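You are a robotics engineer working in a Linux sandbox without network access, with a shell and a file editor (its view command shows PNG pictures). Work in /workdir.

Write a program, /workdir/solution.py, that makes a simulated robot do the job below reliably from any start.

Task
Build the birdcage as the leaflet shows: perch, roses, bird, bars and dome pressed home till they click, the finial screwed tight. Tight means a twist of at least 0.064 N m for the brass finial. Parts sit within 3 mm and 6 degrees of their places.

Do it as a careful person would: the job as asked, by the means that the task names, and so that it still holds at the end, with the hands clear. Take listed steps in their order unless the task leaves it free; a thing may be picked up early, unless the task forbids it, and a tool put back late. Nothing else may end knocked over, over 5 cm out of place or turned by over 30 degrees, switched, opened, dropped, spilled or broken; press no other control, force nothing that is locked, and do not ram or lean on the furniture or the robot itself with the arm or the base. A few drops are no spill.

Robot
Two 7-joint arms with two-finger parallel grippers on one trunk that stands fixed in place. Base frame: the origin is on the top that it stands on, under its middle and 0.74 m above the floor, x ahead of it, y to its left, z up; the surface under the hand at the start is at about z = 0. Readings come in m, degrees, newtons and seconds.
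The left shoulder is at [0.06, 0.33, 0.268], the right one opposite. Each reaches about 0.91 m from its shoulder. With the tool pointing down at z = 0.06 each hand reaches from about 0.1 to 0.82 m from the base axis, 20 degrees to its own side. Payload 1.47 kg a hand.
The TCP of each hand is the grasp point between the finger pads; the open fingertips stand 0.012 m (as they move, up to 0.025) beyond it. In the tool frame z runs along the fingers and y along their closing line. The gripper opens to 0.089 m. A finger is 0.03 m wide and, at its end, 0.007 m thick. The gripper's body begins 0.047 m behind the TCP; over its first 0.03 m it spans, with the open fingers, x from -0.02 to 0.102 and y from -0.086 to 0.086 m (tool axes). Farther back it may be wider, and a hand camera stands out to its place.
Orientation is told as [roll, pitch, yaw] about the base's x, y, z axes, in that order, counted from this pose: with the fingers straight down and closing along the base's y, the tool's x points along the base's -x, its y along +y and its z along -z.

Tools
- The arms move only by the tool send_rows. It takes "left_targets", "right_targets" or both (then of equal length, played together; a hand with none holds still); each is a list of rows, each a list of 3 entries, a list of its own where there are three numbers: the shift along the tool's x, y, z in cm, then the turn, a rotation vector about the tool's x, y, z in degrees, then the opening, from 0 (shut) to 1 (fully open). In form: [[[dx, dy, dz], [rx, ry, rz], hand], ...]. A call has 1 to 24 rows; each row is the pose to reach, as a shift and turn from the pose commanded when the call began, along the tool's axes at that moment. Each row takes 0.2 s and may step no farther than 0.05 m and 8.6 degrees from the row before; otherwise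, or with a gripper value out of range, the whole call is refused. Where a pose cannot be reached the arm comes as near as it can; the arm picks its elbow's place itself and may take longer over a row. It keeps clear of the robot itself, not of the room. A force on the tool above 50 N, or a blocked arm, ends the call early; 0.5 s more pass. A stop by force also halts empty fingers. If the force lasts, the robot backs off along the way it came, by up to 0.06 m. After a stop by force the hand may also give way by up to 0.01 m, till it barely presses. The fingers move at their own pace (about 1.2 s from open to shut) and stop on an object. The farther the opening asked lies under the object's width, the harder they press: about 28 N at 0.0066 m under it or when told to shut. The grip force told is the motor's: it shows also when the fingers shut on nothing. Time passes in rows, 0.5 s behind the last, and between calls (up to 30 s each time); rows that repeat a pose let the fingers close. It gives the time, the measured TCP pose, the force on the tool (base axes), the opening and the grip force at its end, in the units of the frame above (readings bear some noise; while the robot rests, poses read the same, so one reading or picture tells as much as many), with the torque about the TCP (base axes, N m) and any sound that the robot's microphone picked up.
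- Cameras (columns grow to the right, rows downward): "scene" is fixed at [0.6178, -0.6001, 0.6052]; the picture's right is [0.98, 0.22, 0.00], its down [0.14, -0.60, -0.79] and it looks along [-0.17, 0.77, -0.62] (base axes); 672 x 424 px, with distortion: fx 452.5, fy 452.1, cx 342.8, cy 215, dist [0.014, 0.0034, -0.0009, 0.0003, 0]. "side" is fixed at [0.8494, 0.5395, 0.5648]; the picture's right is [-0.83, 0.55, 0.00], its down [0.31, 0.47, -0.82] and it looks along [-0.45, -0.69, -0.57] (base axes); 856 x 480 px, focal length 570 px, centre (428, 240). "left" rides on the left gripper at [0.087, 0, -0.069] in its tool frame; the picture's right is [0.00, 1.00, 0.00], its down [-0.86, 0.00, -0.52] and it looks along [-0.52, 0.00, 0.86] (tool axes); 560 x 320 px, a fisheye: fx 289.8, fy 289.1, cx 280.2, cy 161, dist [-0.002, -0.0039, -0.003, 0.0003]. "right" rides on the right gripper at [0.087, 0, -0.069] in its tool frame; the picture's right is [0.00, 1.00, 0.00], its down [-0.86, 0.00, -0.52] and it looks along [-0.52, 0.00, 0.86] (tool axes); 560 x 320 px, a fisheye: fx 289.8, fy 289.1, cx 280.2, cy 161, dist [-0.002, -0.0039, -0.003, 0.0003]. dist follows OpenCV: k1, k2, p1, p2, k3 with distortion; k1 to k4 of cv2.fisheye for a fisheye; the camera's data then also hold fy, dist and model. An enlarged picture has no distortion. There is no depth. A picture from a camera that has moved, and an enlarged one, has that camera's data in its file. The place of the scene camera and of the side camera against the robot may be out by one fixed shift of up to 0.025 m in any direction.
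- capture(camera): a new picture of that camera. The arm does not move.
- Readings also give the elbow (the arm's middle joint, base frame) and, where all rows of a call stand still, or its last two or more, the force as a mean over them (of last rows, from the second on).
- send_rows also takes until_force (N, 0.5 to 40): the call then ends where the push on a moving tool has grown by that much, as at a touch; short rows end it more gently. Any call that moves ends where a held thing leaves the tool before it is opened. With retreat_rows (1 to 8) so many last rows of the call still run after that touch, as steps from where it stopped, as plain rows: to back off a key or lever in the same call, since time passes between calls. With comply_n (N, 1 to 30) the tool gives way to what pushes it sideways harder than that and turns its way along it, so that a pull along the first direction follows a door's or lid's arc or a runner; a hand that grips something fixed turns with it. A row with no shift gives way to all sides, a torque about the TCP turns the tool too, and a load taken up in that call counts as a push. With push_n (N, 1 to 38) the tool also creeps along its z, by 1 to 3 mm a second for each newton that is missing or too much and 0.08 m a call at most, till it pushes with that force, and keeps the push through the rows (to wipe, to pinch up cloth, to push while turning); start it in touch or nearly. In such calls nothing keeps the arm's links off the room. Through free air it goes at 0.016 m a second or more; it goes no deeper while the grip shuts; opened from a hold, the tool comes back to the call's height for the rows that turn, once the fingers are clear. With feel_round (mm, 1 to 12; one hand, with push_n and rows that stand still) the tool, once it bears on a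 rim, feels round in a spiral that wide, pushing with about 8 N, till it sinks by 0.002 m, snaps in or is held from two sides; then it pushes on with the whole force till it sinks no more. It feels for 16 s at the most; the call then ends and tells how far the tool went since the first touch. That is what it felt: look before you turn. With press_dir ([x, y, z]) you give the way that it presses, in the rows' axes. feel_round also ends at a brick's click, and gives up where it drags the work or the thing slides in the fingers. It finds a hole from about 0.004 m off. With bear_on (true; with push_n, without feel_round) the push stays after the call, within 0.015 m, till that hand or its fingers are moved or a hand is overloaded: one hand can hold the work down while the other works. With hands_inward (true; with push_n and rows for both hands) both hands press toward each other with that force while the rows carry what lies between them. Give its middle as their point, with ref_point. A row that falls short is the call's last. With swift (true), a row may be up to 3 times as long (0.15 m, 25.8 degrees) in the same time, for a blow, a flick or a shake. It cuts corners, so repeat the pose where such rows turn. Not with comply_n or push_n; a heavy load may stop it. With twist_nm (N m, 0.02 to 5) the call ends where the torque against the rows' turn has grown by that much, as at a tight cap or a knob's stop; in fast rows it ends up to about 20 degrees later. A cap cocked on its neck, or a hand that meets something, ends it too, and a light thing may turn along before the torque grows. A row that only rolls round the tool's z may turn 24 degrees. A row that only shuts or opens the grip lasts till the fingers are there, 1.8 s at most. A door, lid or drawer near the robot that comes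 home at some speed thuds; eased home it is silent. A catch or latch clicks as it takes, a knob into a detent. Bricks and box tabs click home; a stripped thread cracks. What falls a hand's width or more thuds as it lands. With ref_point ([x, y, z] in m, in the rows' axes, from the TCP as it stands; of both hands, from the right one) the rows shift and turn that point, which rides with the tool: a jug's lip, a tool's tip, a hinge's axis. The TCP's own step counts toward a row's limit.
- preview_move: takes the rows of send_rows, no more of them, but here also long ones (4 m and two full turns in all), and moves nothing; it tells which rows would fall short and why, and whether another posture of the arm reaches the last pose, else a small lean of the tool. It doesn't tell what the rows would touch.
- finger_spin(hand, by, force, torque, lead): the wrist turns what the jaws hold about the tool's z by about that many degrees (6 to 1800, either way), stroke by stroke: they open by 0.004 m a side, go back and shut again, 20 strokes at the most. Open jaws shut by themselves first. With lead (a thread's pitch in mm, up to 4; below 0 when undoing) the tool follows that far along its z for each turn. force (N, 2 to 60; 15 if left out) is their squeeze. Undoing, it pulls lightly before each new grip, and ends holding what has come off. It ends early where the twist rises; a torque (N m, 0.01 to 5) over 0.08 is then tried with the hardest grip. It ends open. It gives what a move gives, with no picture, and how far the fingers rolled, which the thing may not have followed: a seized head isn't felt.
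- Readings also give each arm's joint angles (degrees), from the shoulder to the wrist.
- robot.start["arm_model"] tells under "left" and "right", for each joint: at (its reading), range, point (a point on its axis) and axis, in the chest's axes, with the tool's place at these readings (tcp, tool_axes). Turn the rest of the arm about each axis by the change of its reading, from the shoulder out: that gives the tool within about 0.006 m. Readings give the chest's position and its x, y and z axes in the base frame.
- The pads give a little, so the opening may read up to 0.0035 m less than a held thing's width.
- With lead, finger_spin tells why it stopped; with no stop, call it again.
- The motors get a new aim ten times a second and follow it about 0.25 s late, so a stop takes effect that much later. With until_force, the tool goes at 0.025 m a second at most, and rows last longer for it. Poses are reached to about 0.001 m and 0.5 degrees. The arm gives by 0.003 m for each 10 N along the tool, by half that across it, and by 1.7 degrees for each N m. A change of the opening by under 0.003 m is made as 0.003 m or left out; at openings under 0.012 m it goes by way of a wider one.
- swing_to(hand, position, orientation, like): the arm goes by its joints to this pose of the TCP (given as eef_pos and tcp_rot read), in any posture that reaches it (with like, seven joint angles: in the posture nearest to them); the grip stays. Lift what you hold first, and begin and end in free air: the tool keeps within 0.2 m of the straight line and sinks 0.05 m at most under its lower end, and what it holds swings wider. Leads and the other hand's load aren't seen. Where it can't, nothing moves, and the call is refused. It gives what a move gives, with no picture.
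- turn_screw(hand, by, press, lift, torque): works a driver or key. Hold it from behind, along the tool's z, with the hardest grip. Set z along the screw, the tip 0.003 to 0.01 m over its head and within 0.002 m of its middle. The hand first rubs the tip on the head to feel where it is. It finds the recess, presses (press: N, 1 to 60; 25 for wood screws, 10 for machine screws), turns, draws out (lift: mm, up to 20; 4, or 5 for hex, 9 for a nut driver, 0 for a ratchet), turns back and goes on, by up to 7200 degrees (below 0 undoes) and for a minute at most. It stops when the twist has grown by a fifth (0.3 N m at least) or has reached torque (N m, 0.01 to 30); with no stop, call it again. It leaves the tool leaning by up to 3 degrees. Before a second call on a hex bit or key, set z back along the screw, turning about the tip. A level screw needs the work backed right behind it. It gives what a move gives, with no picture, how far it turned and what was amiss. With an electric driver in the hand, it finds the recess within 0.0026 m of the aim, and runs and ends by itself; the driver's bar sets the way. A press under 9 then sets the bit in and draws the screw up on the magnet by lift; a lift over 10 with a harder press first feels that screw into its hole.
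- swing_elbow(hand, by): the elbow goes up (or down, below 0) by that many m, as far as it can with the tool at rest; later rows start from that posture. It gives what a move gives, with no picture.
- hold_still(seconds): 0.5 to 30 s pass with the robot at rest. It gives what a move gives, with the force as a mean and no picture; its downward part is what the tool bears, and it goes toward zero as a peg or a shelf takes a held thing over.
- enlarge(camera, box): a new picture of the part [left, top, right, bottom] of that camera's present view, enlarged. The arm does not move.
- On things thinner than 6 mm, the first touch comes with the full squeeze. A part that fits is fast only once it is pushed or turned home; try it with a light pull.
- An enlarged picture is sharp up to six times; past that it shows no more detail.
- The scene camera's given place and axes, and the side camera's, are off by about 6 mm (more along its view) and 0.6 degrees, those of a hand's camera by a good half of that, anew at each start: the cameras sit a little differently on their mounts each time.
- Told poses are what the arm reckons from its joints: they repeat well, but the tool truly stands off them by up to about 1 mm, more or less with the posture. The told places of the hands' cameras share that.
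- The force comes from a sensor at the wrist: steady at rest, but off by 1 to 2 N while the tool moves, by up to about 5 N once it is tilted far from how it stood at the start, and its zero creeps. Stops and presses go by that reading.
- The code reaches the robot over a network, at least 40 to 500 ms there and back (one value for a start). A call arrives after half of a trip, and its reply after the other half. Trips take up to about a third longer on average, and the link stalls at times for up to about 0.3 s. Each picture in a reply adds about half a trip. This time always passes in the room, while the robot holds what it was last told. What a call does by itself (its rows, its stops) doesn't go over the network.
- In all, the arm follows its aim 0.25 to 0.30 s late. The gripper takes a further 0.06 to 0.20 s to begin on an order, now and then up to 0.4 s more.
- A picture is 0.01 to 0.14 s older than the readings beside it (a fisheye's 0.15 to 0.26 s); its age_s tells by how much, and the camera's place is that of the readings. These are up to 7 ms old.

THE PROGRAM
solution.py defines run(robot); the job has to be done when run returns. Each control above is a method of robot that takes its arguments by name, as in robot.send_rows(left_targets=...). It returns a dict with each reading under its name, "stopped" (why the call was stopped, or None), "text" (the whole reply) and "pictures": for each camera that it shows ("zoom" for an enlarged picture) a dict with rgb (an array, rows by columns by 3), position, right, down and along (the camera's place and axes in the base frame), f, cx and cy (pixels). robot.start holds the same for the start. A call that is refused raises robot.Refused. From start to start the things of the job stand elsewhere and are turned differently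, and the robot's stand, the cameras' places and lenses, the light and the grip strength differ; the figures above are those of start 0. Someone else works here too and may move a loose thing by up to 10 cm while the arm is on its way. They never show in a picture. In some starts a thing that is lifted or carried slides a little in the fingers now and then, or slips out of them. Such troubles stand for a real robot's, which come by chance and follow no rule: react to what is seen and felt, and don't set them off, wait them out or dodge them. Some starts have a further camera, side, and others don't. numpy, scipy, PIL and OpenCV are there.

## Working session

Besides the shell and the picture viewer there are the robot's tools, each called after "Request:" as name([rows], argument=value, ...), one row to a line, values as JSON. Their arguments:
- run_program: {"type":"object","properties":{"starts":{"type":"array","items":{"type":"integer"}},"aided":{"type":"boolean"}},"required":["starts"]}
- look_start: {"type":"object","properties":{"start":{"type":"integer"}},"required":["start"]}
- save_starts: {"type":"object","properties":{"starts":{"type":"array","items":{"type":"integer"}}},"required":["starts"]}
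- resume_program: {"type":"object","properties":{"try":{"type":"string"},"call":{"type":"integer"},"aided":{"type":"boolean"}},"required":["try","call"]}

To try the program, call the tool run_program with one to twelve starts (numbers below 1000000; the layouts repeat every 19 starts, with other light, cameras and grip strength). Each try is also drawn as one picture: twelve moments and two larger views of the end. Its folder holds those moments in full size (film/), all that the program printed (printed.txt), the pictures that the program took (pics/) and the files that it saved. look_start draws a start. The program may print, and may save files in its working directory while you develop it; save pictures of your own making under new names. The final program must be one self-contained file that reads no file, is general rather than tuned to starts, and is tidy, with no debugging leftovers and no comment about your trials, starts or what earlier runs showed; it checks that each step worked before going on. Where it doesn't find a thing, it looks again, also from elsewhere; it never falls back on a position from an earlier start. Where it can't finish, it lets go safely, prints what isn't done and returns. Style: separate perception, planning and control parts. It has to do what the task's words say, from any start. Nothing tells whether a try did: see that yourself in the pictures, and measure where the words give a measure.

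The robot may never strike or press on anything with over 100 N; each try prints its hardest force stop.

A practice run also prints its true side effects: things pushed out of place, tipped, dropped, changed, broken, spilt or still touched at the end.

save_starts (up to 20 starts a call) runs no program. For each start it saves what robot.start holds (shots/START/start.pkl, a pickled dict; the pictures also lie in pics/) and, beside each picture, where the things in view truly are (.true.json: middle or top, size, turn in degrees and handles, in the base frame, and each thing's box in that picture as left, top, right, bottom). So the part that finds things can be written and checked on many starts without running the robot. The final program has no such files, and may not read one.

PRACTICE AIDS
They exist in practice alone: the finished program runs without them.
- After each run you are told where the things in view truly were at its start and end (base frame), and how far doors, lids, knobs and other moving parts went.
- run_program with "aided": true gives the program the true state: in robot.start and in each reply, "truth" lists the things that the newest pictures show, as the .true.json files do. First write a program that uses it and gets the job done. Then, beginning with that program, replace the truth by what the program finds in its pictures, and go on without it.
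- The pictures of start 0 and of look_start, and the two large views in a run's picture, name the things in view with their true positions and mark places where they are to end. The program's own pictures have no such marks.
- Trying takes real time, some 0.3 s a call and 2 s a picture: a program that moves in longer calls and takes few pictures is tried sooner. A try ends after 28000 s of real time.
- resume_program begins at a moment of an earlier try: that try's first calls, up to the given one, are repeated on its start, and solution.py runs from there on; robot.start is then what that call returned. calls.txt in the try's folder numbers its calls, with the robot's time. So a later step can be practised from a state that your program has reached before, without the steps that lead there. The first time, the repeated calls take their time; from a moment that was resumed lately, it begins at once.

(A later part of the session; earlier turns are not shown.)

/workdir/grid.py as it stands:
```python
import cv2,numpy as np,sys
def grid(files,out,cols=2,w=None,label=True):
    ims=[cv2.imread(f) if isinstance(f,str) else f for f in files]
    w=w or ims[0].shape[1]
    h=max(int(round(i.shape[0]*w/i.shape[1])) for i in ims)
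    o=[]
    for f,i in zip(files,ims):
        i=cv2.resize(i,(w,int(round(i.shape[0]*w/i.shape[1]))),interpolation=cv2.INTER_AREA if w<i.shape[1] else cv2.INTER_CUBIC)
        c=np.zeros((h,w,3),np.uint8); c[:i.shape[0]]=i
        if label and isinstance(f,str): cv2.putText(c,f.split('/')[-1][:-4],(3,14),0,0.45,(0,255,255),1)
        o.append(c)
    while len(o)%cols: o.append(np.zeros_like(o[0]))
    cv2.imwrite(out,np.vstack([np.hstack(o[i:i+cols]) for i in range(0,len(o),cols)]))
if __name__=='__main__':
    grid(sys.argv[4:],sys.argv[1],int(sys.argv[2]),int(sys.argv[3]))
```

Request:
run_program(starts=[193,194,195,196,197,198,199,200,201,202,203,204])

```text
start 193: the program ran to its end; ended at 2181 s after 1417 calls; force stops 0; side effects: none; picture: runs/065_start193/film.png
truly, at the start (base frame, m): green cage ring middle [0.475, -0.205, 0.024], turned 90.0 degrees; turned perch middle [0.475, -0.08, 0.019], turned -11.0 degrees; china bluebird middle [0.293, 0.053, 0.021], turned 93.0 degrees; mauve paper rose middle [0.549, 0.083, 0.022], turned 100.0 degrees; mauve paper rose middle [0.298, 0.171, 0.022], turned -153.0 degrees; cage bar middle [0.345, -0.125, 0.076], turned 90.0 degrees; cage bar middle [0.345, -0.17, 0.076], turned 90.0 degrees; cage bar middle [0.345, -0.215, 0.076], turned 90.0 degrees; cage bar middle [0.345, -0.26, 0.076], turned 90.0 degrees; cage bar middle [0.345, 0.125, 0.076], turned 90.0 degrees; cage bar middle [0.345, 0.17, 0.076], turned 90.0 degrees; cage bar middle [0.345, 0.215, 0.076], turned 90.0 degrees; cage bar middle [0.345, 0.26, 0.076], turned 90.0 degrees; wire dome middle [0.46, 0.205, 0.05], turned 90.0 degrees; brass finial middle [0.513, 0.354, 0.014], turned -92.0 degrees; green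 cage plinth middle [0.38, 0.0, 0.02], turned 90.0 degrees
truly, at the end (base frame, m): green cage ring middle [0.4, 0.003, 0.133], turned -30.0 degrees; turned perch middle [0.4, 0.003, 0.043], turned -147.0 degrees; china bluebird middle [0.399, 0.006, 0.079], turned 105.0 degrees; mauve paper rose middle [0.425, -0.012, 0.03], turned 163.0 degrees; mauve paper rose middle [0.413, 0.029, 0.03], turned -96.0 degrees; cage bar middle [0.432, -0.038, 0.077], turned -31.0 degrees; cage bar middle [0.451, -0.003, 0.077], turned -103.0 degrees; cage bar middle [0.406, 0.055, 0.077], turned 106.0 degrees; cage bar middle [0.394, -0.049, 0.077], turned 0.0 degrees; cage bar middle [0.359, -0.029, 0.077], turned -126.0 degrees; cage bar middle [0.441, 0.035, 0.077], turned 119.0 degrees; cage bar middle [0.368, 0.044, 0.077], turned -116.0 degrees; cage bar middle [0.348, 0.009, 0.077], turned 1.0 degrees; wire dome middle [0.4, 0.003, 0.169], turned 104.0 degrees; brass finial middle [0.4, 0.003, 0.213], turned -97.0 degrees
The left arm was stopped: stopped (right hand): the held thing left the tool; the commanded pose is now the measured one.
The bar slipped out of the fingers.
The bar did not find its seat.
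The bar did not find its seat.
The bar slipped out of the fingers.
The bar slipped out of the fingers.
The bar slipped out of the fingers.
The cage is not where it was seen.
The ring is not to be made out in the fingers.
The birdcage is built.

start 194: the program ran to its end; ended at 2131 s after 1189 calls; force stops 0; side effects: none; picture: runs/065_start194/film.png
truly, at the start (base frame, m): green cage ring middle [0.475, -0.205, 0.024], turned 90.0 degrees; turned perch middle [0.482, -0.034, 0.019], turned 96.0 degrees; china bluebird middle [0.525, -0.012, 0.035], turned 90.0 degrees; mauve paper rose middle [0.558, 0.087, 0.022], turned 65.0 degrees; mauve paper rose middle [0.47, -0.099, 0.022], turned -128.0 degrees; cage bar middle [0.345, -0.125, 0.076], turned 90.0 degrees; cage bar middle [0.345, -0.17, 0.076], turned 90.0 degrees; cage bar middle [0.345, -0.215, 0.076], turned 90.0 degrees; cage bar middle [0.345, -0.26, 0.076], turned 90.0 degrees; cage bar middle [0.345, 0.125, 0.076], turned 90.0 degrees; cage bar middle [0.345, 0.17, 0.076], turned 90.0 degrees; cage bar middle [0.345, 0.215, 0.076], turned 90.0 degrees; cage bar middle [0.345, 0.26, 0.076], turned 90.0 degrees; wire dome middle [0.46, 0.205, 0.05], turned 90.0 degrees; brass finial middle [0.349, 0.317, 0.025], turned -28.0 degrees; birdcage leaflet middle [0.172, 0.001, 0.133], turned 91.0 degrees
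truly, at the end (base frame, m): green cage ring middle [0.378, 0.0, 0.133], turned 134.0 degrees; turned perch middle [0.378, 0.0, 0.043], turned -23.0 degrees; china bluebird middle [0.378, 0.003, 0.079], turned 89.0 degrees; mauve paper rose middle [0.398, 0.02, 0.03], turned 125.0 degrees; mauve paper rose middle [0.398, -0.022, 0.03], turned 142.0 degrees; cage bar middle [0.33, -0.02, 0.077], turned 72.0 degrees; cage bar middle [0.357, -0.048, 0.077], turned 78.0 degrees; cage bar middle [0.358, 0.048, 0.077], turned 147.0 degrees; cage bar middle [0.397, -0.049, 0.077], turned 18.0 degrees; cage bar middle [0.33, 0.02, 0.077], turned 73.0 degrees; cage bar middle [0.426, 0.019, 0.077], turned -18.0 degrees; cage bar middle [0.398, 0.048, 0.077], turned -1.0 degrees; cage bar middle [0.426, -0.021, 0.077], turned 0.0 degrees; wire dome middle [0.378, 0.0, 0.169], turned -136.0 degrees; brass finial middle [0.378, 0.0, 0.213], turned 44.0 degrees
The bar slipped out of the fingers.
The bar slipped out of the fingers.
The finial slipped out of the fingers.
The finial slipped out of the fingers.
The birdcage is built.

start 195: the program ran to its end; ended at 1612 s after 992 calls; force stops 0; side effects: none; picture: runs/065_start195/film.png
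truly, at the start (base frame, m): green cage ring middle [0.475, -0.205, 0.024], turned 90.0 degrees; turned perch middle [0.432, -0.106, 0.019], turned -121.0 degrees; china bluebird middle [0.486, -0.117, 0.021], turned -8.0 degrees; mauve paper rose middle [0.554, 0.05, 0.022], turned -31.0 degrees; mauve paper rose middle [0.388, 0.107, 0.022], turned 164.0 degrees; cage bar middle [0.345, -0.125, 0.076], turned 90.0 degrees; cage bar middle [0.345, -0.17, 0.076], turned 90.0 degrees; cage bar middle [0.345, -0.215, 0.076], turned 90.0 degrees; cage bar middle [0.345, -0.26, 0.076], turned 90.0 degrees; cage bar middle [0.345, 0.125, 0.076], turned 90.0 degrees; cage bar middle [0.345, 0.17, 0.076], turned 90.0 degrees; cage bar middle [0.345, 0.215, 0.076], turned 90.0 degrees; cage bar middle [0.345, 0.26, 0.076], turned 90.0 degrees; wire dome middle [0.486, 0.176, 0.05], turned 162.0 degrees; brass finial middle [0.329, 0.364, 0.009], turned 110.0 degrees; green cage plinth middle [0.38, 0.0, 0.02], turned 90.0 degrees
truly, at the end (base frame, m): green cage ring middle [0.379, 0.001, 0.133], turned 44.0 degrees; turned perch middle [0.379, 0.002, 0.043], turned -155.0 degrees; china bluebird middle [0.379, 0.005, 0.079], turned 88.0 degrees; mauve paper rose middle [0.398, -0.019, 0.03], turned -59.0 degrees; mauve paper rose middle [0.398, 0.022, 0.03], turned 27.0 degrees; cage bar middle [0.398, -0.047, 0.077], turned -45.0 degrees; cage bar middle [0.33, -0.018, 0.077], turned -169.0 degrees; cage bar middle [0.359, 0.05, 0.077], turned -119.0 degrees; cage bar middle [0.399, 0.049, 0.077], turned -92.0 degrees; cage bar middle [0.358, -0.046, 0.077], turned -60.0 degrees; cage bar middle [0.427, 0.021, 0.077], turned 74.0 degrees; cage bar middle [0.331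, 0.022, 0.077], turned 92.0 degrees; cage bar middle [0.426, -0.019, 0.077], turned -58.0 degrees; wire dome middle [0.379, 0.001, 0.169], turned 178.0 degrees; brass finial middle [0.379, 0.001, 0.213], turned -93.0 degrees
The birdcage is built.

start 196: the program ran to its end; ended at 1655 s after 974 calls; force stops 0; side effects: none; picture: runs/065_start196/film.png
truly, at the start (base frame, m): green cage ring middle [0.475, -0.205, 0.024], turned 90.0 degrees; turned perch middle [0.357, 0.088, 0.019], turned -169.0 degrees; china bluebird middle [0.546, -0.008, 0.021], turned -59.0 degrees; mauve paper rose middle [0.525, 0.054, 0.026], turned 90.0 degrees; mauve paper rose middle [0.305, 0.179, 0.022], turned 136.0 degrees; cage bar middle [0.345, -0.125, 0.076], turned 90.0 degrees; cage bar middle [0.345, -0.17, 0.076], turned 90.0 degrees; cage bar middle [0.345, -0.215, 0.076], turned 90.0 degrees; cage bar middle [0.345, -0.26, 0.076], turned 90.0 degrees; cage bar middle [0.345, 0.125, 0.076], turned 90.0 degrees; cage bar middle [0.345, 0.17, 0.076], turned 90.0 degrees; cage bar middle [0.345, 0.215, 0.076], turned 90.0 degrees; cage bar middle [0.345, 0.26, 0.076], turned 90.0 degrees; wire dome middle [0.491, 0.185, 0.05], turned 90.0 degrees; brass finial middle [0.48, 0.314, 0.025], turned -163.0 degrees; green cage plinth middle [0.38, 0.0, 0.02], turned 90.0 degrees
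truly, at the end (base frame, m): green cage ring middle [0.38, -0.001, 0.133], turned -4.0 degrees; turned perch middle [0.38, -0.001, 0.043], turned -14.0 degrees; china bluebird middle [0.38, 0.002, 0.079], turned 86.0 degrees; mauve paper rose middle [0.398, -0.023, 0.03], turned 42.0 degrees; mauve paper rose middle [0.402, 0.019, 0.03], turned -172.0 degrees; cage bar middle [0.427, -0.024, 0.077], turned 178.0 degrees; cage bar middle [0.397, -0.05, 0.077], turned 159.0 degrees; cage bar middle [0.331, -0.017, 0.077], turned 103.0 degrees; cage bar middle [0.333, 0.022, 0.077], turned -153.0 degrees; cage bar middle [0.363, 0.048, 0.077], turned 46.0 degrees; cage bar middle [0.429, 0.016, 0.077], turned -155.0 degrees; cage bar middle [0.403, 0.046, 0.077], turned -99.0 degrees; cage bar middle [0.357, -0.047, 0.077], turned 165.0 degrees; wire dome middle [0.38, -0.001, 0.169], turned 130.0 degrees; brass finial middle [0.38, -0.001, 0.213], turned -78.0 degrees
The birdcage is built.

start 197: the program ran to its end; ended at 1692 s after 1032 calls; force stops 0; side effects: none; picture: runs/065_start197/film.png
truly, at the start (base frame, m): green cage ring middle [0.475, -0.205, 0.024], turned 90.0 degrees; turned perch middle [0.531, -0.039, 0.019], turned 139.0 degrees; china bluebird middle [0.481, -0.071, 0.021], turned 96.0 degrees; mauve paper rose middle [0.486, 0.005, 0.022], turned 115.0 degrees; mauve paper rose middle [0.525, 0.116, 0.026], turned 90.0 degrees; cage bar middle [0.345, -0.125, 0.076], turned 90.0 degrees; cage bar middle [0.345, -0.17, 0.076], turned 90.0 degrees; cage bar middle [0.345, -0.215, 0.076], turned 90.0 degrees; cage bar middle [0.345, -0.26, 0.076], turned 90.0 degrees; cage bar middle [0.345, 0.125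, 0.076], turned 90.0 degrees; cage bar middle [0.345, 0.17, 0.076], turned 90.0 degrees; cage bar middle [0.345, 0.215, 0.076], turned 90.0 degrees; cage bar middle [0.345, 0.26, 0.076], turned 90.0 degrees; wire dome middle [0.46, 0.205, 0.05], turned 90.0 degrees; brass finial middle [0.484, 0.291, 0.025], turned 4.0 degrees; green cage plinth middle [0.38, 0.0, 0.02], turned 90.0 degrees
truly, at the end (base frame, m): green cage ring middle [0.381, -0.003, 0.133], turned 177.0 degrees; turned perch middle [0.381, -0.003, 0.043], turned 18.0 degrees; china bluebird middle [0.381, 0.0, 0.079], turned 87.0 degrees; mauve paper rose middle [0.403, 0.017, 0.03], turned -170.0 degrees; mauve paper rose middle [0.4, -0.025, 0.03], turned 43.0 degrees; cage bar middle [0.429, -0.025, 0.077], turned -18.0 degrees; cage bar middle [0.399, -0.052, 0.077], turned 28.0 degrees; cage bar middle [0.363, 0.046, 0.077], turned 161.0 degrees; cage bar middle [0.36, -0.05, 0.077], turned 87.0 degrees; cage bar middle [0.334, 0.019, 0.077], turned -71.0 degrees; cage bar middle [0.43, 0.015, 0.077], turned -79.0 degrees; cage bar middle [0.403, 0.044, 0.077], turned -92.0 degrees; cage bar middle [0.333, -0.021, 0.077], turned 86.0 degrees; wire dome middle [0.381, -0.003, 0.169], turned 87.0 degrees; brass finial middle [0.381, -0.003, 0.213], turned 38.0 degrees
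The finial slipped out of the fingers.
The finial slipped out of the fingers.
The birdcage is built.

start 198: the program ran to its end; ended at 1676 s after 1002 calls; force stops 0; side effects: none; picture: runs/065_start198/film.png
truly, at the start (base frame, m): green cage ring middle [0.475, -0.205, 0.024], turned 90.0 degrees; turned perch middle [0.485, -0.027, 0.019], turned 33.0 degrees; china bluebird middle [0.547, 0.062, 0.021], turned 69.0 degrees; mauve paper rose middle [0.482, -0.077, 0.022], turned -178.0 degrees; mauve paper rose middle [0.296, 0.186, 0.022], turned 6.0 degrees; cage bar middle [0.345, -0.125, 0.076], turned 90.0 degrees; cage bar middle [0.345, -0.17, 0.076], turned 90.0 degrees; cage bar middle [0.345, -0.215, 0.076], turned 90.0 degrees; cage bar middle [0.345, -0.26, 0.076], turned 90.0 degrees; cage bar middle [0.345, 0.125, 0.076], turned 90.0 degrees; cage bar middle [0.345, 0.17, 0.076], turned 90.0 degrees; cage bar middle [0.345, 0.215, 0.076], turned 90.0 degrees; cage bar middle [0.345, 0.26, 0.076], turned 90.0 degrees; wire dome middle [0.51, 0.193, 0.05], turned 90.0 degrees; brass finial middle [0.444, 0.345, 0.014], turned -6.0 degrees; green cage plinth middle [0.38, 0.0, 0.02], turned 90.0 degrees
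truly, at the end (base frame, m): green cage ring middle [0.38, -0.002, 0.133], turned -136.0 degrees; turned perch middle [0.38, -0.002, 0.043], turned -55.0 degrees; china bluebird middle [0.38, 0.001, 0.079], turned 89.0 degrees; mauve paper rose middle [0.4, -0.024, 0.03], turned 123.0 degrees; mauve paper rose middle [0.4, 0.018, 0.03], turned 58.0 degrees; cage bar middle [0.36, -0.05, 0.077], turned -105.0 degrees; cage bar middle [0.4, -0.05, 0.077], turned -3.0 degrees; cage bar middle [0.361, 0.046, 0.077], turned -4.0 degrees; cage bar middle [0.332, -0.022, 0.077], turned -150.0 degrees; cage bar middle [0.332, 0.018, 0.077], turned 30.0 degrees; cage bar middle [0.428, 0.017, 0.077], turned -153.0 degrees; cage bar middle [0.4, 0.046, 0.077], turned 89.0 degrees; cage bar middle [0.428, -0.022, 0.077], turned -152.0 degrees; wire dome middle [0.38, -0.002, 0.169], turned 134.0 degrees; brass finial middle [0.38, -0.002, 0.213], turned 170.0 degrees
The fingers did not close on the bird.
The birdcage is built.

start 199: the program ran to its end; ended at 1757 s after 960 calls; force stops 0; side effects: none; picture: runs/065_start199/film.png
truly, at the start (base frame, m): green cage ring middle [0.475, -0.205, 0.024], turned 90.0 degrees; turned perch middle [0.557, -0.09, 0.019], turned -147.0 degrees; china bluebird middle [0.487, 0.0, 0.021], turned 56.0 degrees; mauve paper rose middle [0.49, -0.105, 0.022], turned 33.0 degrees; mauve paper rose middle [0.3, 0.211, 0.022], turned -140.0 degrees; cage bar middle [0.345, -0.125, 0.076], turned 90.0 degrees; cage bar middle [0.345, -0.17, 0.076], turned 90.0 degrees; cage bar middle [0.345, -0.215, 0.076], turned 90.0 degrees; cage bar middle [0.345, -0.26, 0.076], turned 90.0 degrees; cage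 bar middle [0.345, 0.125, 0.076], turned 90.0 degrees; cage bar middle [0.345, 0.17, 0.076], turned 90.0 degrees; cage bar middle [0.345, 0.215, 0.076], turned 90.0 degrees; cage bar middle [0.345, 0.26, 0.076], turned 90.0 degrees; wire dome middle [0.495, 0.207, 0.05], turned -157.0 degrees; brass finial middle [0.263, 0.301, 0.014], turned -122.0 degrees; green cage plinth middle [0.38, 0.0, 0.02], turned 90.0 degrees
truly, at the end (base frame, m): green cage ring middle [0.381, 0.001, 0.133], turned 42.0 degrees; turned perch middle [0.381, 0.001, 0.043], turned 93.0 degrees; china bluebird middle [0.381, 0.004, 0.079], turned 89.0 degrees; mauve paper rose middle [0.4, -0.02, 0.03], turned -56.0 degrees; mauve paper rose middle [0.401, 0.022, 0.03], turned -67.0 degrees; cage bar middle [0.428, -0.02, 0.077], turned 103.0 degrees; cage bar middle [0.332, -0.017, 0.077], turned 38.0 degrees; cage bar middle [0.43, 0.019, 0.077], turned -59.0 degrees; cage bar middle [0.359, -0.046, 0.077], turned 27.0 degrees; cage bar middle [0.399, -0.047, 0.077], turned 38.0 degrees; cage bar middle [0.363, 0.05, 0.077], turned -45.0 degrees; cage bar middle [0.403, 0.049, 0.077], turned 88.0 degrees; cage bar middle [0.334, 0.023, 0.077], turned 26.0 degrees; wire dome middle [0.381, 0.001, 0.169], turned -138.0 degrees; brass finial middle [0.381, 0.001, 0.213], turned -35.0 degrees
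The birdcage is built.

start 200: the program ran to its end; ended at 2069 s after 1050 calls; force stops 0; side effects: none; picture: runs/065_start200/film.png
truly, at the start (base frame, m): green cage ring middle [0.475, -0.205, 0.024], turned 90.0 degrees; turned perch middle [0.553, 0.018, 0.019], turned 179.0 degrees; china bluebird middle [0.48, -0.068, 0.021], turned 78.0 degrees; mauve paper rose middle [0.541, 0.213, 0.022], turned -84.0 degrees; mauve paper rose middle [0.55, 0.114, 0.022], turned 125.0 degrees; cage bar middle [0.345, -0.125, 0.076], turned 90.0 degrees; cage bar middle [0.345, -0.17, 0.076], turned 90.0 degrees; cage bar middle [0.345, -0.215, 0.076], turned 90.0 degrees; cage bar middle [0.345, -0.26, 0.076], turned 90.0 degrees; cage bar middle [0.345, 0.125, 0.076], turned 90.0 degrees; cage bar middle [0.345, 0.17, 0.076], turned 90.0 degrees; cage bar middle [0.345, 0.215, 0.076], turned 90.0 degrees; cage bar middle [0.345, 0.26, 0.076], turned 90.0 degrees; wire dome middle [0.46, 0.205, 0.05], turned 90.0 degrees; brass finial middle [0.544, 0.379, 0.014], turned -155.0 degrees; birdcage leaflet middle [0.173, -0.004, 0.133], turned 90.0 degrees
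truly, at the end (base frame, m): green cage ring middle [0.381, -0.002, 0.133], turned -135.0 degrees; turned perch middle [0.382, -0.001, 0.043], turned 158.0 degrees; china bluebird middle [0.382, 0.002, 0.079], turned 90.0 degrees; mauve paper rose middle [0.401, 0.02, 0.03], turned -59.0 degrees; mauve paper rose middle [0.401, -0.023, 0.03], turned 79.0 degrees; cage bar middle [0.362, 0.047, 0.077], turned 74.0 degrees; cage bar middle [0.402, 0.047, 0.077], turned -107.0 degrees; cage bar middle [0.43, 0.018, 0.077], turned -118.0 degrees; cage bar middle [0.43, -0.021, 0.077], turned 119.0 degrees; cage bar middle [0.401, -0.049, 0.077], turned 118.0 degrees; cage bar middle [0.334, -0.021, 0.077], turned -90.0 degrees; cage bar middle [0.334, 0.019, 0.077], turned -74.0 degrees; cage bar middle [0.362, -0.049, 0.077], turned -89.0 degrees; wire dome middle [0.381, -0.002, 0.169], turned 90.0 degrees; brass finial middle [0.381, -0.002, 0.213], turned -79.0 degrees
The rose slipped out of the fingers.
The birdcage is built.

start 201: the program ran to its end; ended at 1876 s after 1145 calls; force stops 0; side effects: none; picture: runs/065_start201/film.png
truly, at the start (base frame, m): green cage ring middle [0.475, -0.205, 0.024], turned 90.0 degrees; turned perch middle [0.264, -0.098, 0.008], turned -8.0 degrees; china bluebird middle [0.541, 0.19, 0.021], turned 91.0 degrees; mauve paper rose middle [0.553, 0.056, 0.022], turned -163.0 degrees; mauve paper rose middle [0.385, 0.098, 0.022], turned -106.0 degrees; cage bar middle [0.345, -0.125, 0.076], turned 90.0 degrees; cage bar middle [0.345, -0.17, 0.076], turned 90.0 degrees; cage bar middle [0.345, -0.215, 0.076], turned 90.0 degrees; cage bar middle [0.345, -0.26, 0.076], turned 90.0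 degrees; cage bar middle [0.345, 0.125, 0.076], turned 90.0 degrees; cage bar middle [0.345, 0.17, 0.076], turned 90.0 degrees; cage bar middle [0.345, 0.215, 0.076], turned 90.0 degrees; cage bar middle [0.345, 0.26, 0.076], turned 90.0 degrees; wire dome middle [0.46, 0.205, 0.05], turned 90.0 degrees; brass finial middle [0.547, 0.259, 0.025], turned 11.0 degrees; green cage plinth middle [0.38, 0.0, 0.02], turned 90.0 degrees
truly, at the end (base frame, m): green cage ring middle [0.381, -0.002, 0.133], turned -139.0 degrees; turned perch middle [0.381, -0.002, 0.043], turned -38.0 degrees; china bluebird middle [0.381, 0.001, 0.079], turned 87.0 degrees; mauve paper rose middle [0.4, -0.024, 0.03], turned 149.0 degrees; mauve paper rose middle [0.403, 0.018, 0.03], turned 162.0 degrees; cage bar middle [0.428, -0.024, 0.077], turned -124.0 degrees; cage bar middle [0.398, -0.051, 0.077], turned -96.0 degrees; cage bar middle [0.332, -0.019, 0.077], turned 176.0 degrees; cage bar middle [0.358, -0.049, 0.077], turned -122.0 degrees; cage bar middle [0.334, 0.021, 0.077], turned -33.0 degrees; cage bar middle [0.43, 0.015, 0.077], turned 2.0 degrees; cage bar middle [0.364, 0.047, 0.077], turned -108.0 degrees; cage bar middle [0.403, 0.045, 0.077], turned 85.0 degrees; wire dome middle [0.381, -0.002, 0.169], turned -49.0 degrees; brass finial middle [0.381, -0.002, 0.213], turned 94.0 degrees
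The fingers did not close on the rose.
The birdcage is built.

start 202: the program ran to its end; ended at 1882 s after 966 calls; force stops 0; side effects: none; picture: runs/065_start202/film.png
truly, at the start (base frame, m): green cage ring middle [0.475, -0.205, 0.024], turned 90.0 degrees; turned perch middle [0.483, 0.008, 0.019], turned -128.0 degrees; china bluebird middle [0.463, -0.101, 0.021], turned -5.0 degrees; mauve paper rose middle [0.564, -0.019, 0.022], turned -160.0 degrees; mauve paper rose middle [0.56, 0.148, 0.022], turned 54.0 degrees; cage bar middle [0.345, -0.125, 0.076], turned 90.0 degrees; cage bar middle [0.345, -0.17, 0.076], turned 90.0 degrees; cage bar middle [0.345, -0.215, 0.076], turned 90.0 degrees; cage bar middle [0.345, -0.26, 0.076], turned 90.0 degrees; cage bar middle [0.345, 0.125, 0.076], turned 90.0 degrees; cage bar middle [0.345, 0.17, 0.076], turned 90.0 degrees; cage bar middle [0.345, 0.215, 0.076], turned 90.0 degrees; cage bar middle [0.345, 0.26, 0.076], turned 90.0 degrees; wire dome middle [0.46, 0.205, 0.05], turned 90.0 degrees; brass finial middle [0.311, 0.275, 0.025], turned -111.0 degrees; green cage plinth middle [0.38, 0.0, 0.02], turned 90.0 degrees
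truly, at the end (base frame, m): green cage ring middle [0.383, -0.004, 0.133], turned -95.0 degrees; turned perch middle [0.383, -0.004, 0.043], turned 46.0 degrees; china bluebird middle [0.383, -0.001, 0.079], turned 85.0 degrees; mauve paper rose middle [0.404, 0.016, 0.03], turned -116.0 degrees; mauve paper rose middle [0.4, -0.026, 0.03], turned 5.0 degrees; cage bar middle [0.367, 0.046, 0.077], turned -21.0 degrees; cage bar middle [0.406, 0.042, 0.077], turned -87.0 degrees; cage bar middle [0.432, 0.012, 0.077], turned 75.0 degrees; cage bar middle [0.336, 0.02, 0.077], turned 13.0 degrees; cage bar middle [0.429, -0.028, 0.077], turned -3.0 degrees; cage bar middle [0.333, -0.02, 0.077], turned 20.0 degrees; cage bar middle [0.359, -0.05, 0.077], turned -36.0 degrees; cage bar middle [0.399, -0.053, 0.077], turned 23.0 degrees; wire dome middle [0.383, -0.004, 0.169], turned -5.0 degrees; brass finial middle [0.383, -0.004, 0.213], turned 1.0 degrees
The birdcage is built.

start 203: the program ran to its end; ended at 756 s after 316 calls; force stops 0; side effects: bc rose is still touched; picture: runs/065_start203/film.png
truly, at the start (base frame, m): green cage ring middle [0.475, -0.205, 0.024], turned 90.0 degrees; turned perch middle [0.409, -0.091, 0.019], turned 162.0 degrees; china bluebird middle [0.547, -0.03, 0.021], turned -13.0 degrees; mauve paper rose middle [0.472, -0.107, 0.022], turned -126.0 degrees; mauve paper rose middle [0.299, 0.181, 0.022], turned -161.0 degrees; cage bar middle [0.345, -0.125, 0.076], turned 90.0 degrees; cage bar middle [0.345, -0.17, 0.076], turned 90.0 degrees; cage bar middle [0.345, -0.215, 0.076], turned 90.0 degrees; cage bar middle [0.345, -0.26, 0.076], turned 90.0 degrees; cage bar middle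 [0.345, 0.125, 0.076], turned 90.0 degrees; cage bar middle [0.345, 0.17, 0.076], turned 90.0 degrees; cage bar middle [0.345, 0.215, 0.076], turned 90.0 degrees; cage bar middle [0.345, 0.26, 0.076], turned 90.0 degrees; wire dome middle [0.43, 0.203, 0.05], turned -62.0 degrees; brass finial middle [0.266, 0.291, 0.014], turned -179.0 degrees; green cage plinth middle [0.38, 0.0, 0.02], turned 90.0 degrees
truly, at the end (base frame, m): green cage ring middle [0.475, -0.205, 0.024], turned 90.0 degrees; turned perch middle [0.38, 0.001, 0.043], turned -127.0 degrees; china bluebird middle [0.547, -0.03, 0.021], turned -13.0 degrees; mauve paper rose middle [0.497, 0.329, 0.065], turned -168.0 degrees; mauve paper rose middle [0.401, -0.021, 0.03], turned 126.0 degrees; cage bar middle [0.345, -0.125, 0.076], turned 90.0 degrees; cage bar middle [0.345, -0.17, 0.076], turned 90.0 degrees; cage bar middle [0.345, -0.215, 0.076], turned 90.0 degrees; cage bar middle [0.345, -0.26, 0.076], turned 90.0 degrees; cage bar middle [0.345, 0.125, 0.076], turned 90.0 degrees; cage bar middle [0.345, 0.17, 0.076], turned 90.0 degrees; cage bar middle [0.345, 0.215, 0.076], turned 90.0 degrees; cage bar middle [0.345, 0.26, 0.076], turned 90.0 degrees; wire dome middle [0.43, 0.203, 0.05], turned -62.0 degrees; brass finial middle [0.266, 0.291, 0.014], turned -179.0 degrees; pink project board middle [0.43, 0.0, 0.014], turned 90.0 degrees
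The rose slipped out of the fingers.
There is no room to take the rose.
The left hand has no way to its aim.
The left hand has no way to its aim.
The left hand has no way to its aim.
The left hand has no way to its aim.
The left hand has no way to its aim.
The left hand has no way to its aim.
The left hand has no way to its aim.
The left hand has no way to its aim.
The left hand has no way to its aim.
The left hand has no way to its aim.
The left hand has no way to its aim.
The left hand has no way to its aim.
Not fitted: rose, bird, bar, bar, bar, bar, bar, bar, bar, bar, ring, dome, finial.

start 204: the program ran to its end; ended at 1917 s after 943 calls; force stops 0; side effects: none; picture: runs/065_start204/film.png
truly, at the start (base frame, m): green cage ring middle [0.475, -0.205, 0.024], turned 90.0 degrees; turned perch middle [0.314, -0.105, 0.019], turned 82.0 degrees; china bluebird middle [0.532, -0.05, 0.022], turned 122.0 degrees; mauve paper rose middle [0.565, 0.195, 0.022], turned 89.0 degrees; mauve paper rose middle [0.562, 0.131, 0.022], turned 153.0 degrees; cage bar middle [0.345, -0.125, 0.076], turned 90.0 degrees; cage bar middle [0.345, -0.17, 0.076], turned 90.0 degrees; cage bar middle [0.345, -0.215, 0.076], turned 90.0 degrees; cage bar middle [0.345, -0.26, 0.076], turned 90.0 degrees; cage bar middle [0.345, 0.125, 0.076], turned 90.0 degrees; cage bar middle [0.345, 0.17, 0.076], turned 90.0 degrees; cage bar middle [0.345, 0.215, 0.076], turned 90.0 degrees; cage bar middle [0.345, 0.26, 0.076], turned 90.0 degrees; wire dome middle [0.46, 0.205, 0.05], turned 90.0 degrees; brass finial middle [0.421, 0.312, 0.025], turned 34.0 degrees; green cage plinth middle [0.38, 0.0, 0.02], turned 90.0 degrees
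truly, at the end (base frame, m): green cage ring middle [0.38, -0.002, 0.133], turned -136.0 degrees; turned perch middle [0.38, -0.002, 0.043], turned 140.0 degrees; china bluebird middle [0.38, 0.001, 0.079], turned 89.0 degrees; mauve paper rose middle [0.401, 0.019, 0.03], turned 150.0 degrees; mauve paper rose middle [0.4, -0.023, 0.03], turned 109.0 degrees; cage bar middle [0.428, -0.021, 0.077], turned -106.0 degrees; cage bar middle [0.332, -0.022, 0.077], turned 118.0 degrees; cage bar middle [0.4, 0.046, 0.077], turned -10.0 degrees; cage bar middle [0.36, 0.046, 0.077], turned 16.0 degrees; cage bar middle [0.36, -0.05, 0.077], turned -122.0 degrees; cage bar middle [0.428, 0.018, 0.077], turned -119.0 degrees; cage bar middle [0.332, 0.018, 0.077], turned 121.0 degrees; cage bar middle [0.4, -0.05, 0.077], turned 165.0 degrees; wire dome middle [0.38, -0.002, 0.169], turned 134.0 degrees; brass finial middle [0.38, -0.002, 0.213], turned 135.0 degrees
The birdcage is built.
```

```bash
cd /workdir; cmp solution.py /tmp/final_065.py && echo same; ls runs/065_start203; tail -45 runs/065_start203/calls.txt | cut -c1-260
```

```text
same
calls.txt
film
film.png
pics
printed.txt
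solution.py
272 569.3 s send_rows
273 571.2 s send_rows
274 574.0 s swing_to
275 576.2 s send_rows
276 581.4 s send_rows
277 582.5 s send_rows
278 583.9 s send_rows
279 585.8 s send_rows
280 617.7 s send_rows
281 621.6 s swing_to
282 623.0 s hold_still
283 623.3 s enlarge
284 626.6 s swing_to
285 628.0 s hold_still
286 628.3 s enlarge
287 643.9 s send_rows
288 648.4 s swing_to
289 649.7 s hold_still
290 650.0 s enlarge
291 652.5 s send_rows
292 655.7 s swing_to
293 657.0 s hold_still
294 657.4 s enlarge
295 659.7 s send_rows
296 662.8 s swing_to
297 664.2 s hold_still
298 664.5 s enlarge
299 696.9 s send_rows
300 700.9 s swing_to
301 702.3 s hold_still
302 702.6 s enlarge
303 705.9 s swing_to
304 707.2 s hold_still
305 707.5 s enlarge
306 719.5 s send_rows
307 724.5 s swing_to
308 725.8 s hold_still
309 726.1 s enlarge
310 728.0 s send_rows
311 731.0 s send_rows
312 732.8 s send_rows
313 734.5 s send_rows
314 737.4 s send_rows
315 751.8 s send_rows
316 755.9 s send_rows
```

View /workdir/runs/065_start203/film.png

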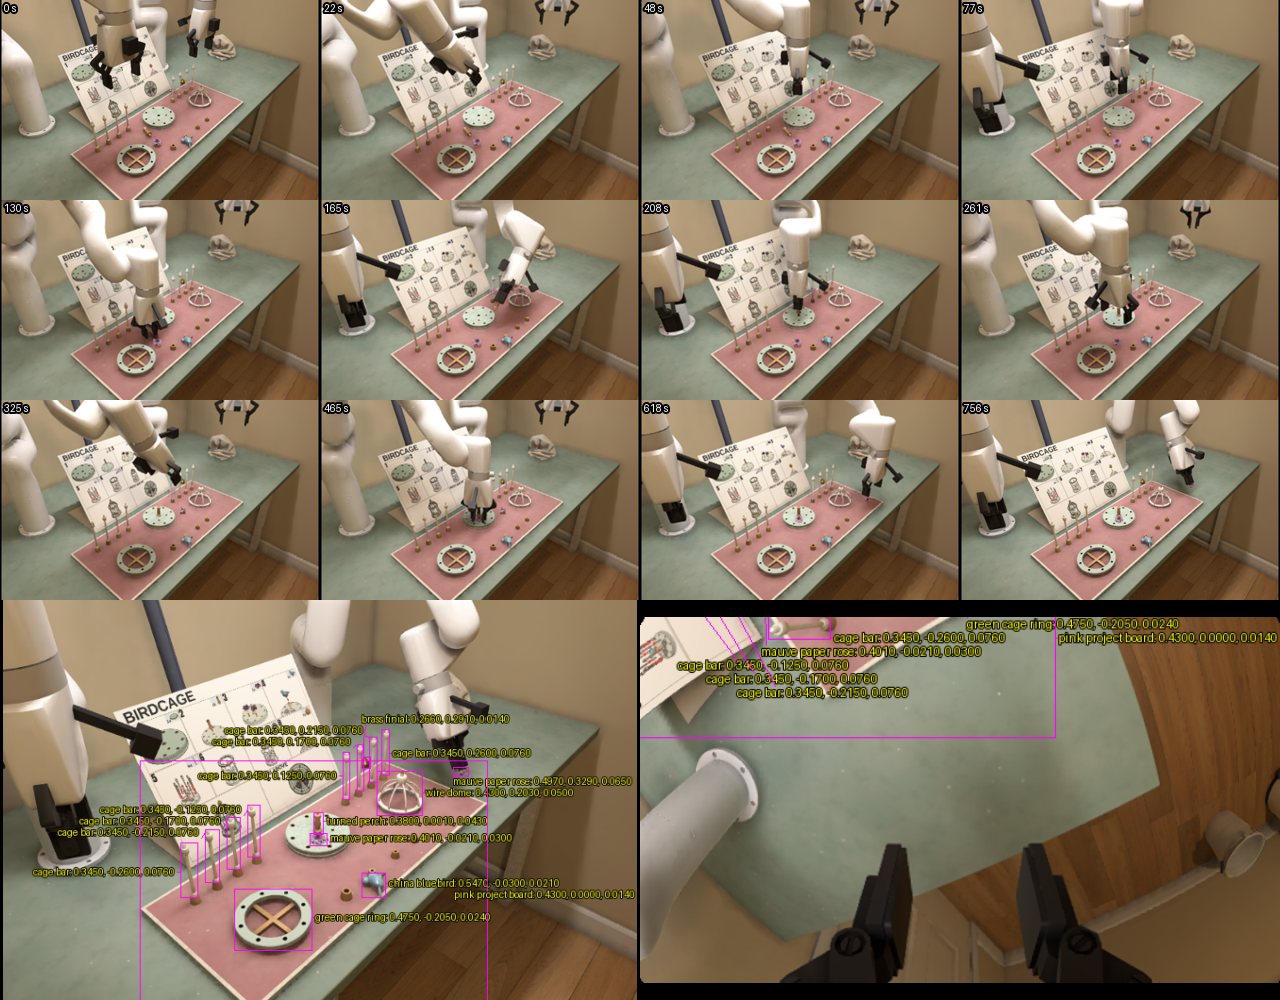

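```bash
cd /workdir; python3 build.py dev stop=3; sed -n 266,312p src/e_planning.py; ls runs/065_start203/pics | tail -8
```

```text
2540 lines

class Planner:
    def __init__(self, scene, hands):
        self.scene, self.hands = scene, hands
        self.in_vain = []     # the poses from which parts were to be taken and were not

    def other(self, hand):
        return self.hands[self.hands[0] is hand]

    def rest(self, hand):
        side = hand.arm.side
        return fingers_down((0.42, self.scene.board[0][1, 3] + 0.42 * side, 0.3), 120 * side)

    def room_for(self, hand):
        """The room that a hand has, with the other one where it now is."""
        other = self.other(hand)
        links = other.arm.balls(other.joints)[6:, None] + ellipsoid(ORIGIN, LINK_RADIUS, count=60)
        further = [links.reshape(-1, 3), carry(other.pose, np.vstack(gripper_solids(other.opening)))]
        if other.load:
            further.append(carry(other.pose, other.load.cloud))
        return Room(self.scene, further=further)

    def posture(self, hand, tool, room):
        """The cost of reaching a pose and the joint angles for it."""
        best = NO_WAY, None
        for easy in EASY_POSTURES:
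            joints = hand.arm.solve(tool, hand.arm.rolled_towards(tool, easy), wrap=True)
            if joints is not None:
                cramp = crowding(room.links_gap(hand.arm, joints), 15 * MM)
                best = min(best, (hand.arm.strain(joints) + cramp, joints), key=lambda pair: pair[0])
                if cramp == 0:
                    break
        return best

    def stance(self, hand, tool, room, watched=None):
        """The cost of the posture in which a hand comes in to a pose, with a point in sight."""
        strain, joints = self.posture(hand, backed(tool, STAND_OFF), room)
        if joints is None or hand.arm.solve(tool, joints) is None:
            return NO_WAY
        return strain + (0 if watched is None else room.sight_cost(watched, (backed(tool, STAND_OFF) @ hand.eye)[:3, 3]))

    def viewpoint(self, hand, thing, unlike=None):
        """A pose from which a hand's camera sees a thing well, from another side than from the pose unlike."""
        room, point = Room(self.scene, [thing]), thing.middle
        options = [(2 * rise + (0 if unlike is None else 3 * max(0, heading(yaw) @ -unlike[:3, 0] - 0.2)),
                    fingers_down((*point[:2], thing.cloud[:, 2].max() + rise), yaw))
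                   for rise in (0.11, 0.16, 0.23) for yaw in range(0, 360, 30)]
341_zoom.json
341_zoom.png
346_zoom.json
346_zoom.png
349_zoom.json
349_zoom.png
353_zoom.json
353_zoom.png
```

Request:
run_program(starts=[203])

```text
start 203: the program ran to its end; ended at 476 s after 245 calls; force stops 0; side effects: none; picture: runs/066_start203/film.png
truly, at the start (base frame, m): green cage ring middle [0.475, -0.205, 0.024], turned 90.0 degrees; turned perch middle [0.409, -0.091, 0.019], turned 162.0 degrees; china bluebird middle [0.547, -0.03, 0.021], turned -13.0 degrees; mauve paper rose middle [0.472, -0.107, 0.022], turned -126.0 degrees; mauve paper rose middle [0.299, 0.181, 0.022], turned -161.0 degrees; cage bar middle [0.345, -0.125, 0.076], turned 90.0 degrees; cage bar middle [0.345, -0.17, 0.076], turned 90.0 degrees; cage bar middle [0.345, -0.215, 0.076], turned 90.0 degrees; cage bar middle [0.345, -0.26, 0.076], turned 90.0 degrees; cage bar middle [0.345, 0.125, 0.076], turned 90.0 degrees; cage bar middle [0.345, 0.17, 0.076], turned 90.0 degrees; cage bar middle [0.345, 0.215, 0.076], turned 90.0 degrees; cage bar middle [0.345, 0.26, 0.076], turned 90.0 degrees; wire dome middle [0.43, 0.203, 0.05], turned -62.0 degrees; brass finial middle [0.266, 0.291, 0.014], turned -179.0 degrees; green cage plinth middle [0.38, 0.0, 0.02], turned 90.0 degrees
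truly, at the end (base frame, m): green cage ring middle [0.475, -0.205, 0.024], turned 90.0 degrees; turned perch middle [0.38, 0.0, 0.043], turned -137.0 degrees; china bluebird middle [0.547, -0.03, 0.021], turned -13.0 degrees; mauve paper rose middle [0.4, -0.021, 0.03], turned 115.0 degrees; mauve paper rose middle [0.4, 0.022, 0.03], turned -115.0 degrees; cage bar middle [0.345, -0.125, 0.076], turned 90.0 degrees; cage bar middle [0.345, -0.17, 0.076], turned 90.0 degrees; cage bar middle [0.345, -0.215, 0.076], turned 90.0 degrees; cage bar middle [0.345, -0.26, 0.076], turned 90.0 degrees; cage bar middle [0.345, 0.125, 0.076], turned 90.0 degrees; cage bar middle [0.345, 0.17, 0.076], turned 90.0 degrees; cage bar middle [0.345, 0.215, 0.076], turned 90.0 degrees; cage bar middle [0.345, 0.26, 0.076], turned 90.0 degrees; wire dome middle [0.43, 0.203, 0.05], turned -62.0 degrees; brass finial middle [0.266, 0.291, 0.014], turned -179.0 degrees; green cage plinth middle [0.38, 0.0, 0.02], turned 90.0 degrees
built 3 time 476 cpu 62 MB 407
```

```bash
cd /workdir; ls runs/065_start203/pics/*.png | xargs -n1 basename | tr '\n' ' '; echo; sed -n 185,272p runs/065_start203/calls.txt | tr '\n' ';'; echo; cat runs/065_start203/pics/353_zoom.json; python3 grid.py /tmp/b.png 4 450 $(ls runs/065_start203/pics/*zoom.png | tail -12); ls runs/066_start203 | grep state
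```

```text
000_left.png 000_right.png 000_scene.png 000_side.png 005_left.png 006_zoom.png 007_zoom.png 011_left.png 012_zoom.png 013_zoom.png 016_left.png 018_zoom.png 019_zoom.png 024_right.png 025_zoom.png 026_zoom.png 030_right.png 031_zoom.png 032_zoom.png 036_right.png 037_zoom.png 038_zoom.png 043_zoom.png 047_zoom.png 051_zoom.png 059_zoom.png 063_zoom.png 067_zoom.png 075_zoom.png 081_zoom.png 095_zoom.png 097_zoom.png 113_zoom.png 119_zoom.png 122_zoom.png 127_zoom.png 130_zoom.png 158_zoom.png 162_zoom.png 166_zoom.png 177_zoom.png 181_zoom.png 187_left.png 188_zoom.png 189_zoom.png 192_left.png 193_zoom.png 194_zoom.png 197_left.png 198_zoom.png 199_zoom.png 205_right.png 206_zoom.png 207_zoom.png 210_right.png 211_zoom.png 212_zoom.png 215_right.png 216_zoom.png 217_zoom.png 223_zoom.png 227_zoom.png 233_zoom.png 249_zoom.png 252_zoom.png 256_zoom.png 260_zoom.png 264_zoom.png 298_zoom.png 301_zoom.png 305_zoom.png 325_zoom.png 328_zoom.png 332_zoom.png 337_zoom.png 341_zoom.png 346_zoom.png 349_zoom.png 353_zoom.png 
185 368.2 s send_rows;186 371.5 s swing_to;187 373.6 s send_rows;188 375.1 s hold_still;189 375.5 s enlarge;190 377.1 s send_rows;191 383.5 s swing_to;192 384.9 s hold_still;193 385.3 s enlarge;194 394.7 s send_rows;195 397.9 s swing_to;196 399.3 s send_rows;197 400.7 s hold_still;198 401.0 s enlarge;199 402.6 s send_rows;200 405.6 s send_rows;201 407.3 s send_rows;202 408.8 s send_rows;203 410.5 s send_rows;204 412.0 s send_rows;205 414.2 s send_rows;206 415.2 s send_rows;207 418.1 s send_rows;208 421.1 s swing_to;209 424.0 s swing_to;210 425.2 s send_rows;211 428.9 s swing_to;212 430.4 s hold_still;213 430.8 s enlarge;214 434.1 s swing_to;215 435.4 s hold_still;216 435.8 s enlarge;217 439.1 s swing_to;218 440.5 s hold_still;219 440.9 s enlarge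;220 444.9 s swing_to;221 447.2 s swing_to;222 448.5 s hold_still;223 448.9 s enlarge;224 452.1 s swing_to;225 453.5 s send_rows;226 454.8 s hold_still;227 455.3 s enlarge;228 457.8 s send_rows;229 460.8 s send_rows;230 462.1 s send_rows;231 463.4 s send_rows;232 464.8 s send_rows;233 466.1 s send_rows;234 467.4 s send_rows;235 468.6 s send_rows;236 469.9 s send_rows;237 471.2 s send_rows;238 472.5 s send_rows;239 473.9 s send_rows;240 475.9 s send_rows;241 477.3 s send_rows;242 479.2 s send_rows;243 480.7 s send_rows;244 485.2 s swing_to;245 486.9 s send_rows;246 490.9 s swing_to;247 492.4 s send_rows;248 496.0 s send_rows;249 497.4 s send_rows;250 498.7 s send_rows;251 500.1 s send_rows;252 501.2 s send_rows;253 503.1 s send_rows;254 534.2 s send_rows;255 538.2 s swing_to;256 541.3 s swing_to;257 542.7 s hold_still;258 543.0 s enlarge;259 546.3 s swing_to;260 547.7 s hold_still;261 548.0 s enlarge;262 552.2 s send_rows;263 555.0 s swing_to;264 556.4 s hold_still;265 556.7 s enlarge;266 558.6 s send_rows;267 561.6 s send_rows;268 563.3 s send_rows;269 564.8 s send_rows;270 566.1 s send_rows;271 567.9 s send_rows;272 569.3 s send_rows;
{"position": [0.5168, 0.2807, 0.1897], "right": [0.002, -1.0, 0.0003], "down": [-0.9999, -0.002, -0.0136], "along": [0.0136, -0.0003, -0.9999], "f": 1320.9, "cx": 262.3, "cy": 298.6, "age_s": 0.205}state_0000.pkl
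state_0055.pkl
state_0107.pkl
state_0125.pkl
state_0163.pkl
state_0173.pkl
state_0218.pkl
state_0245.pkl
```

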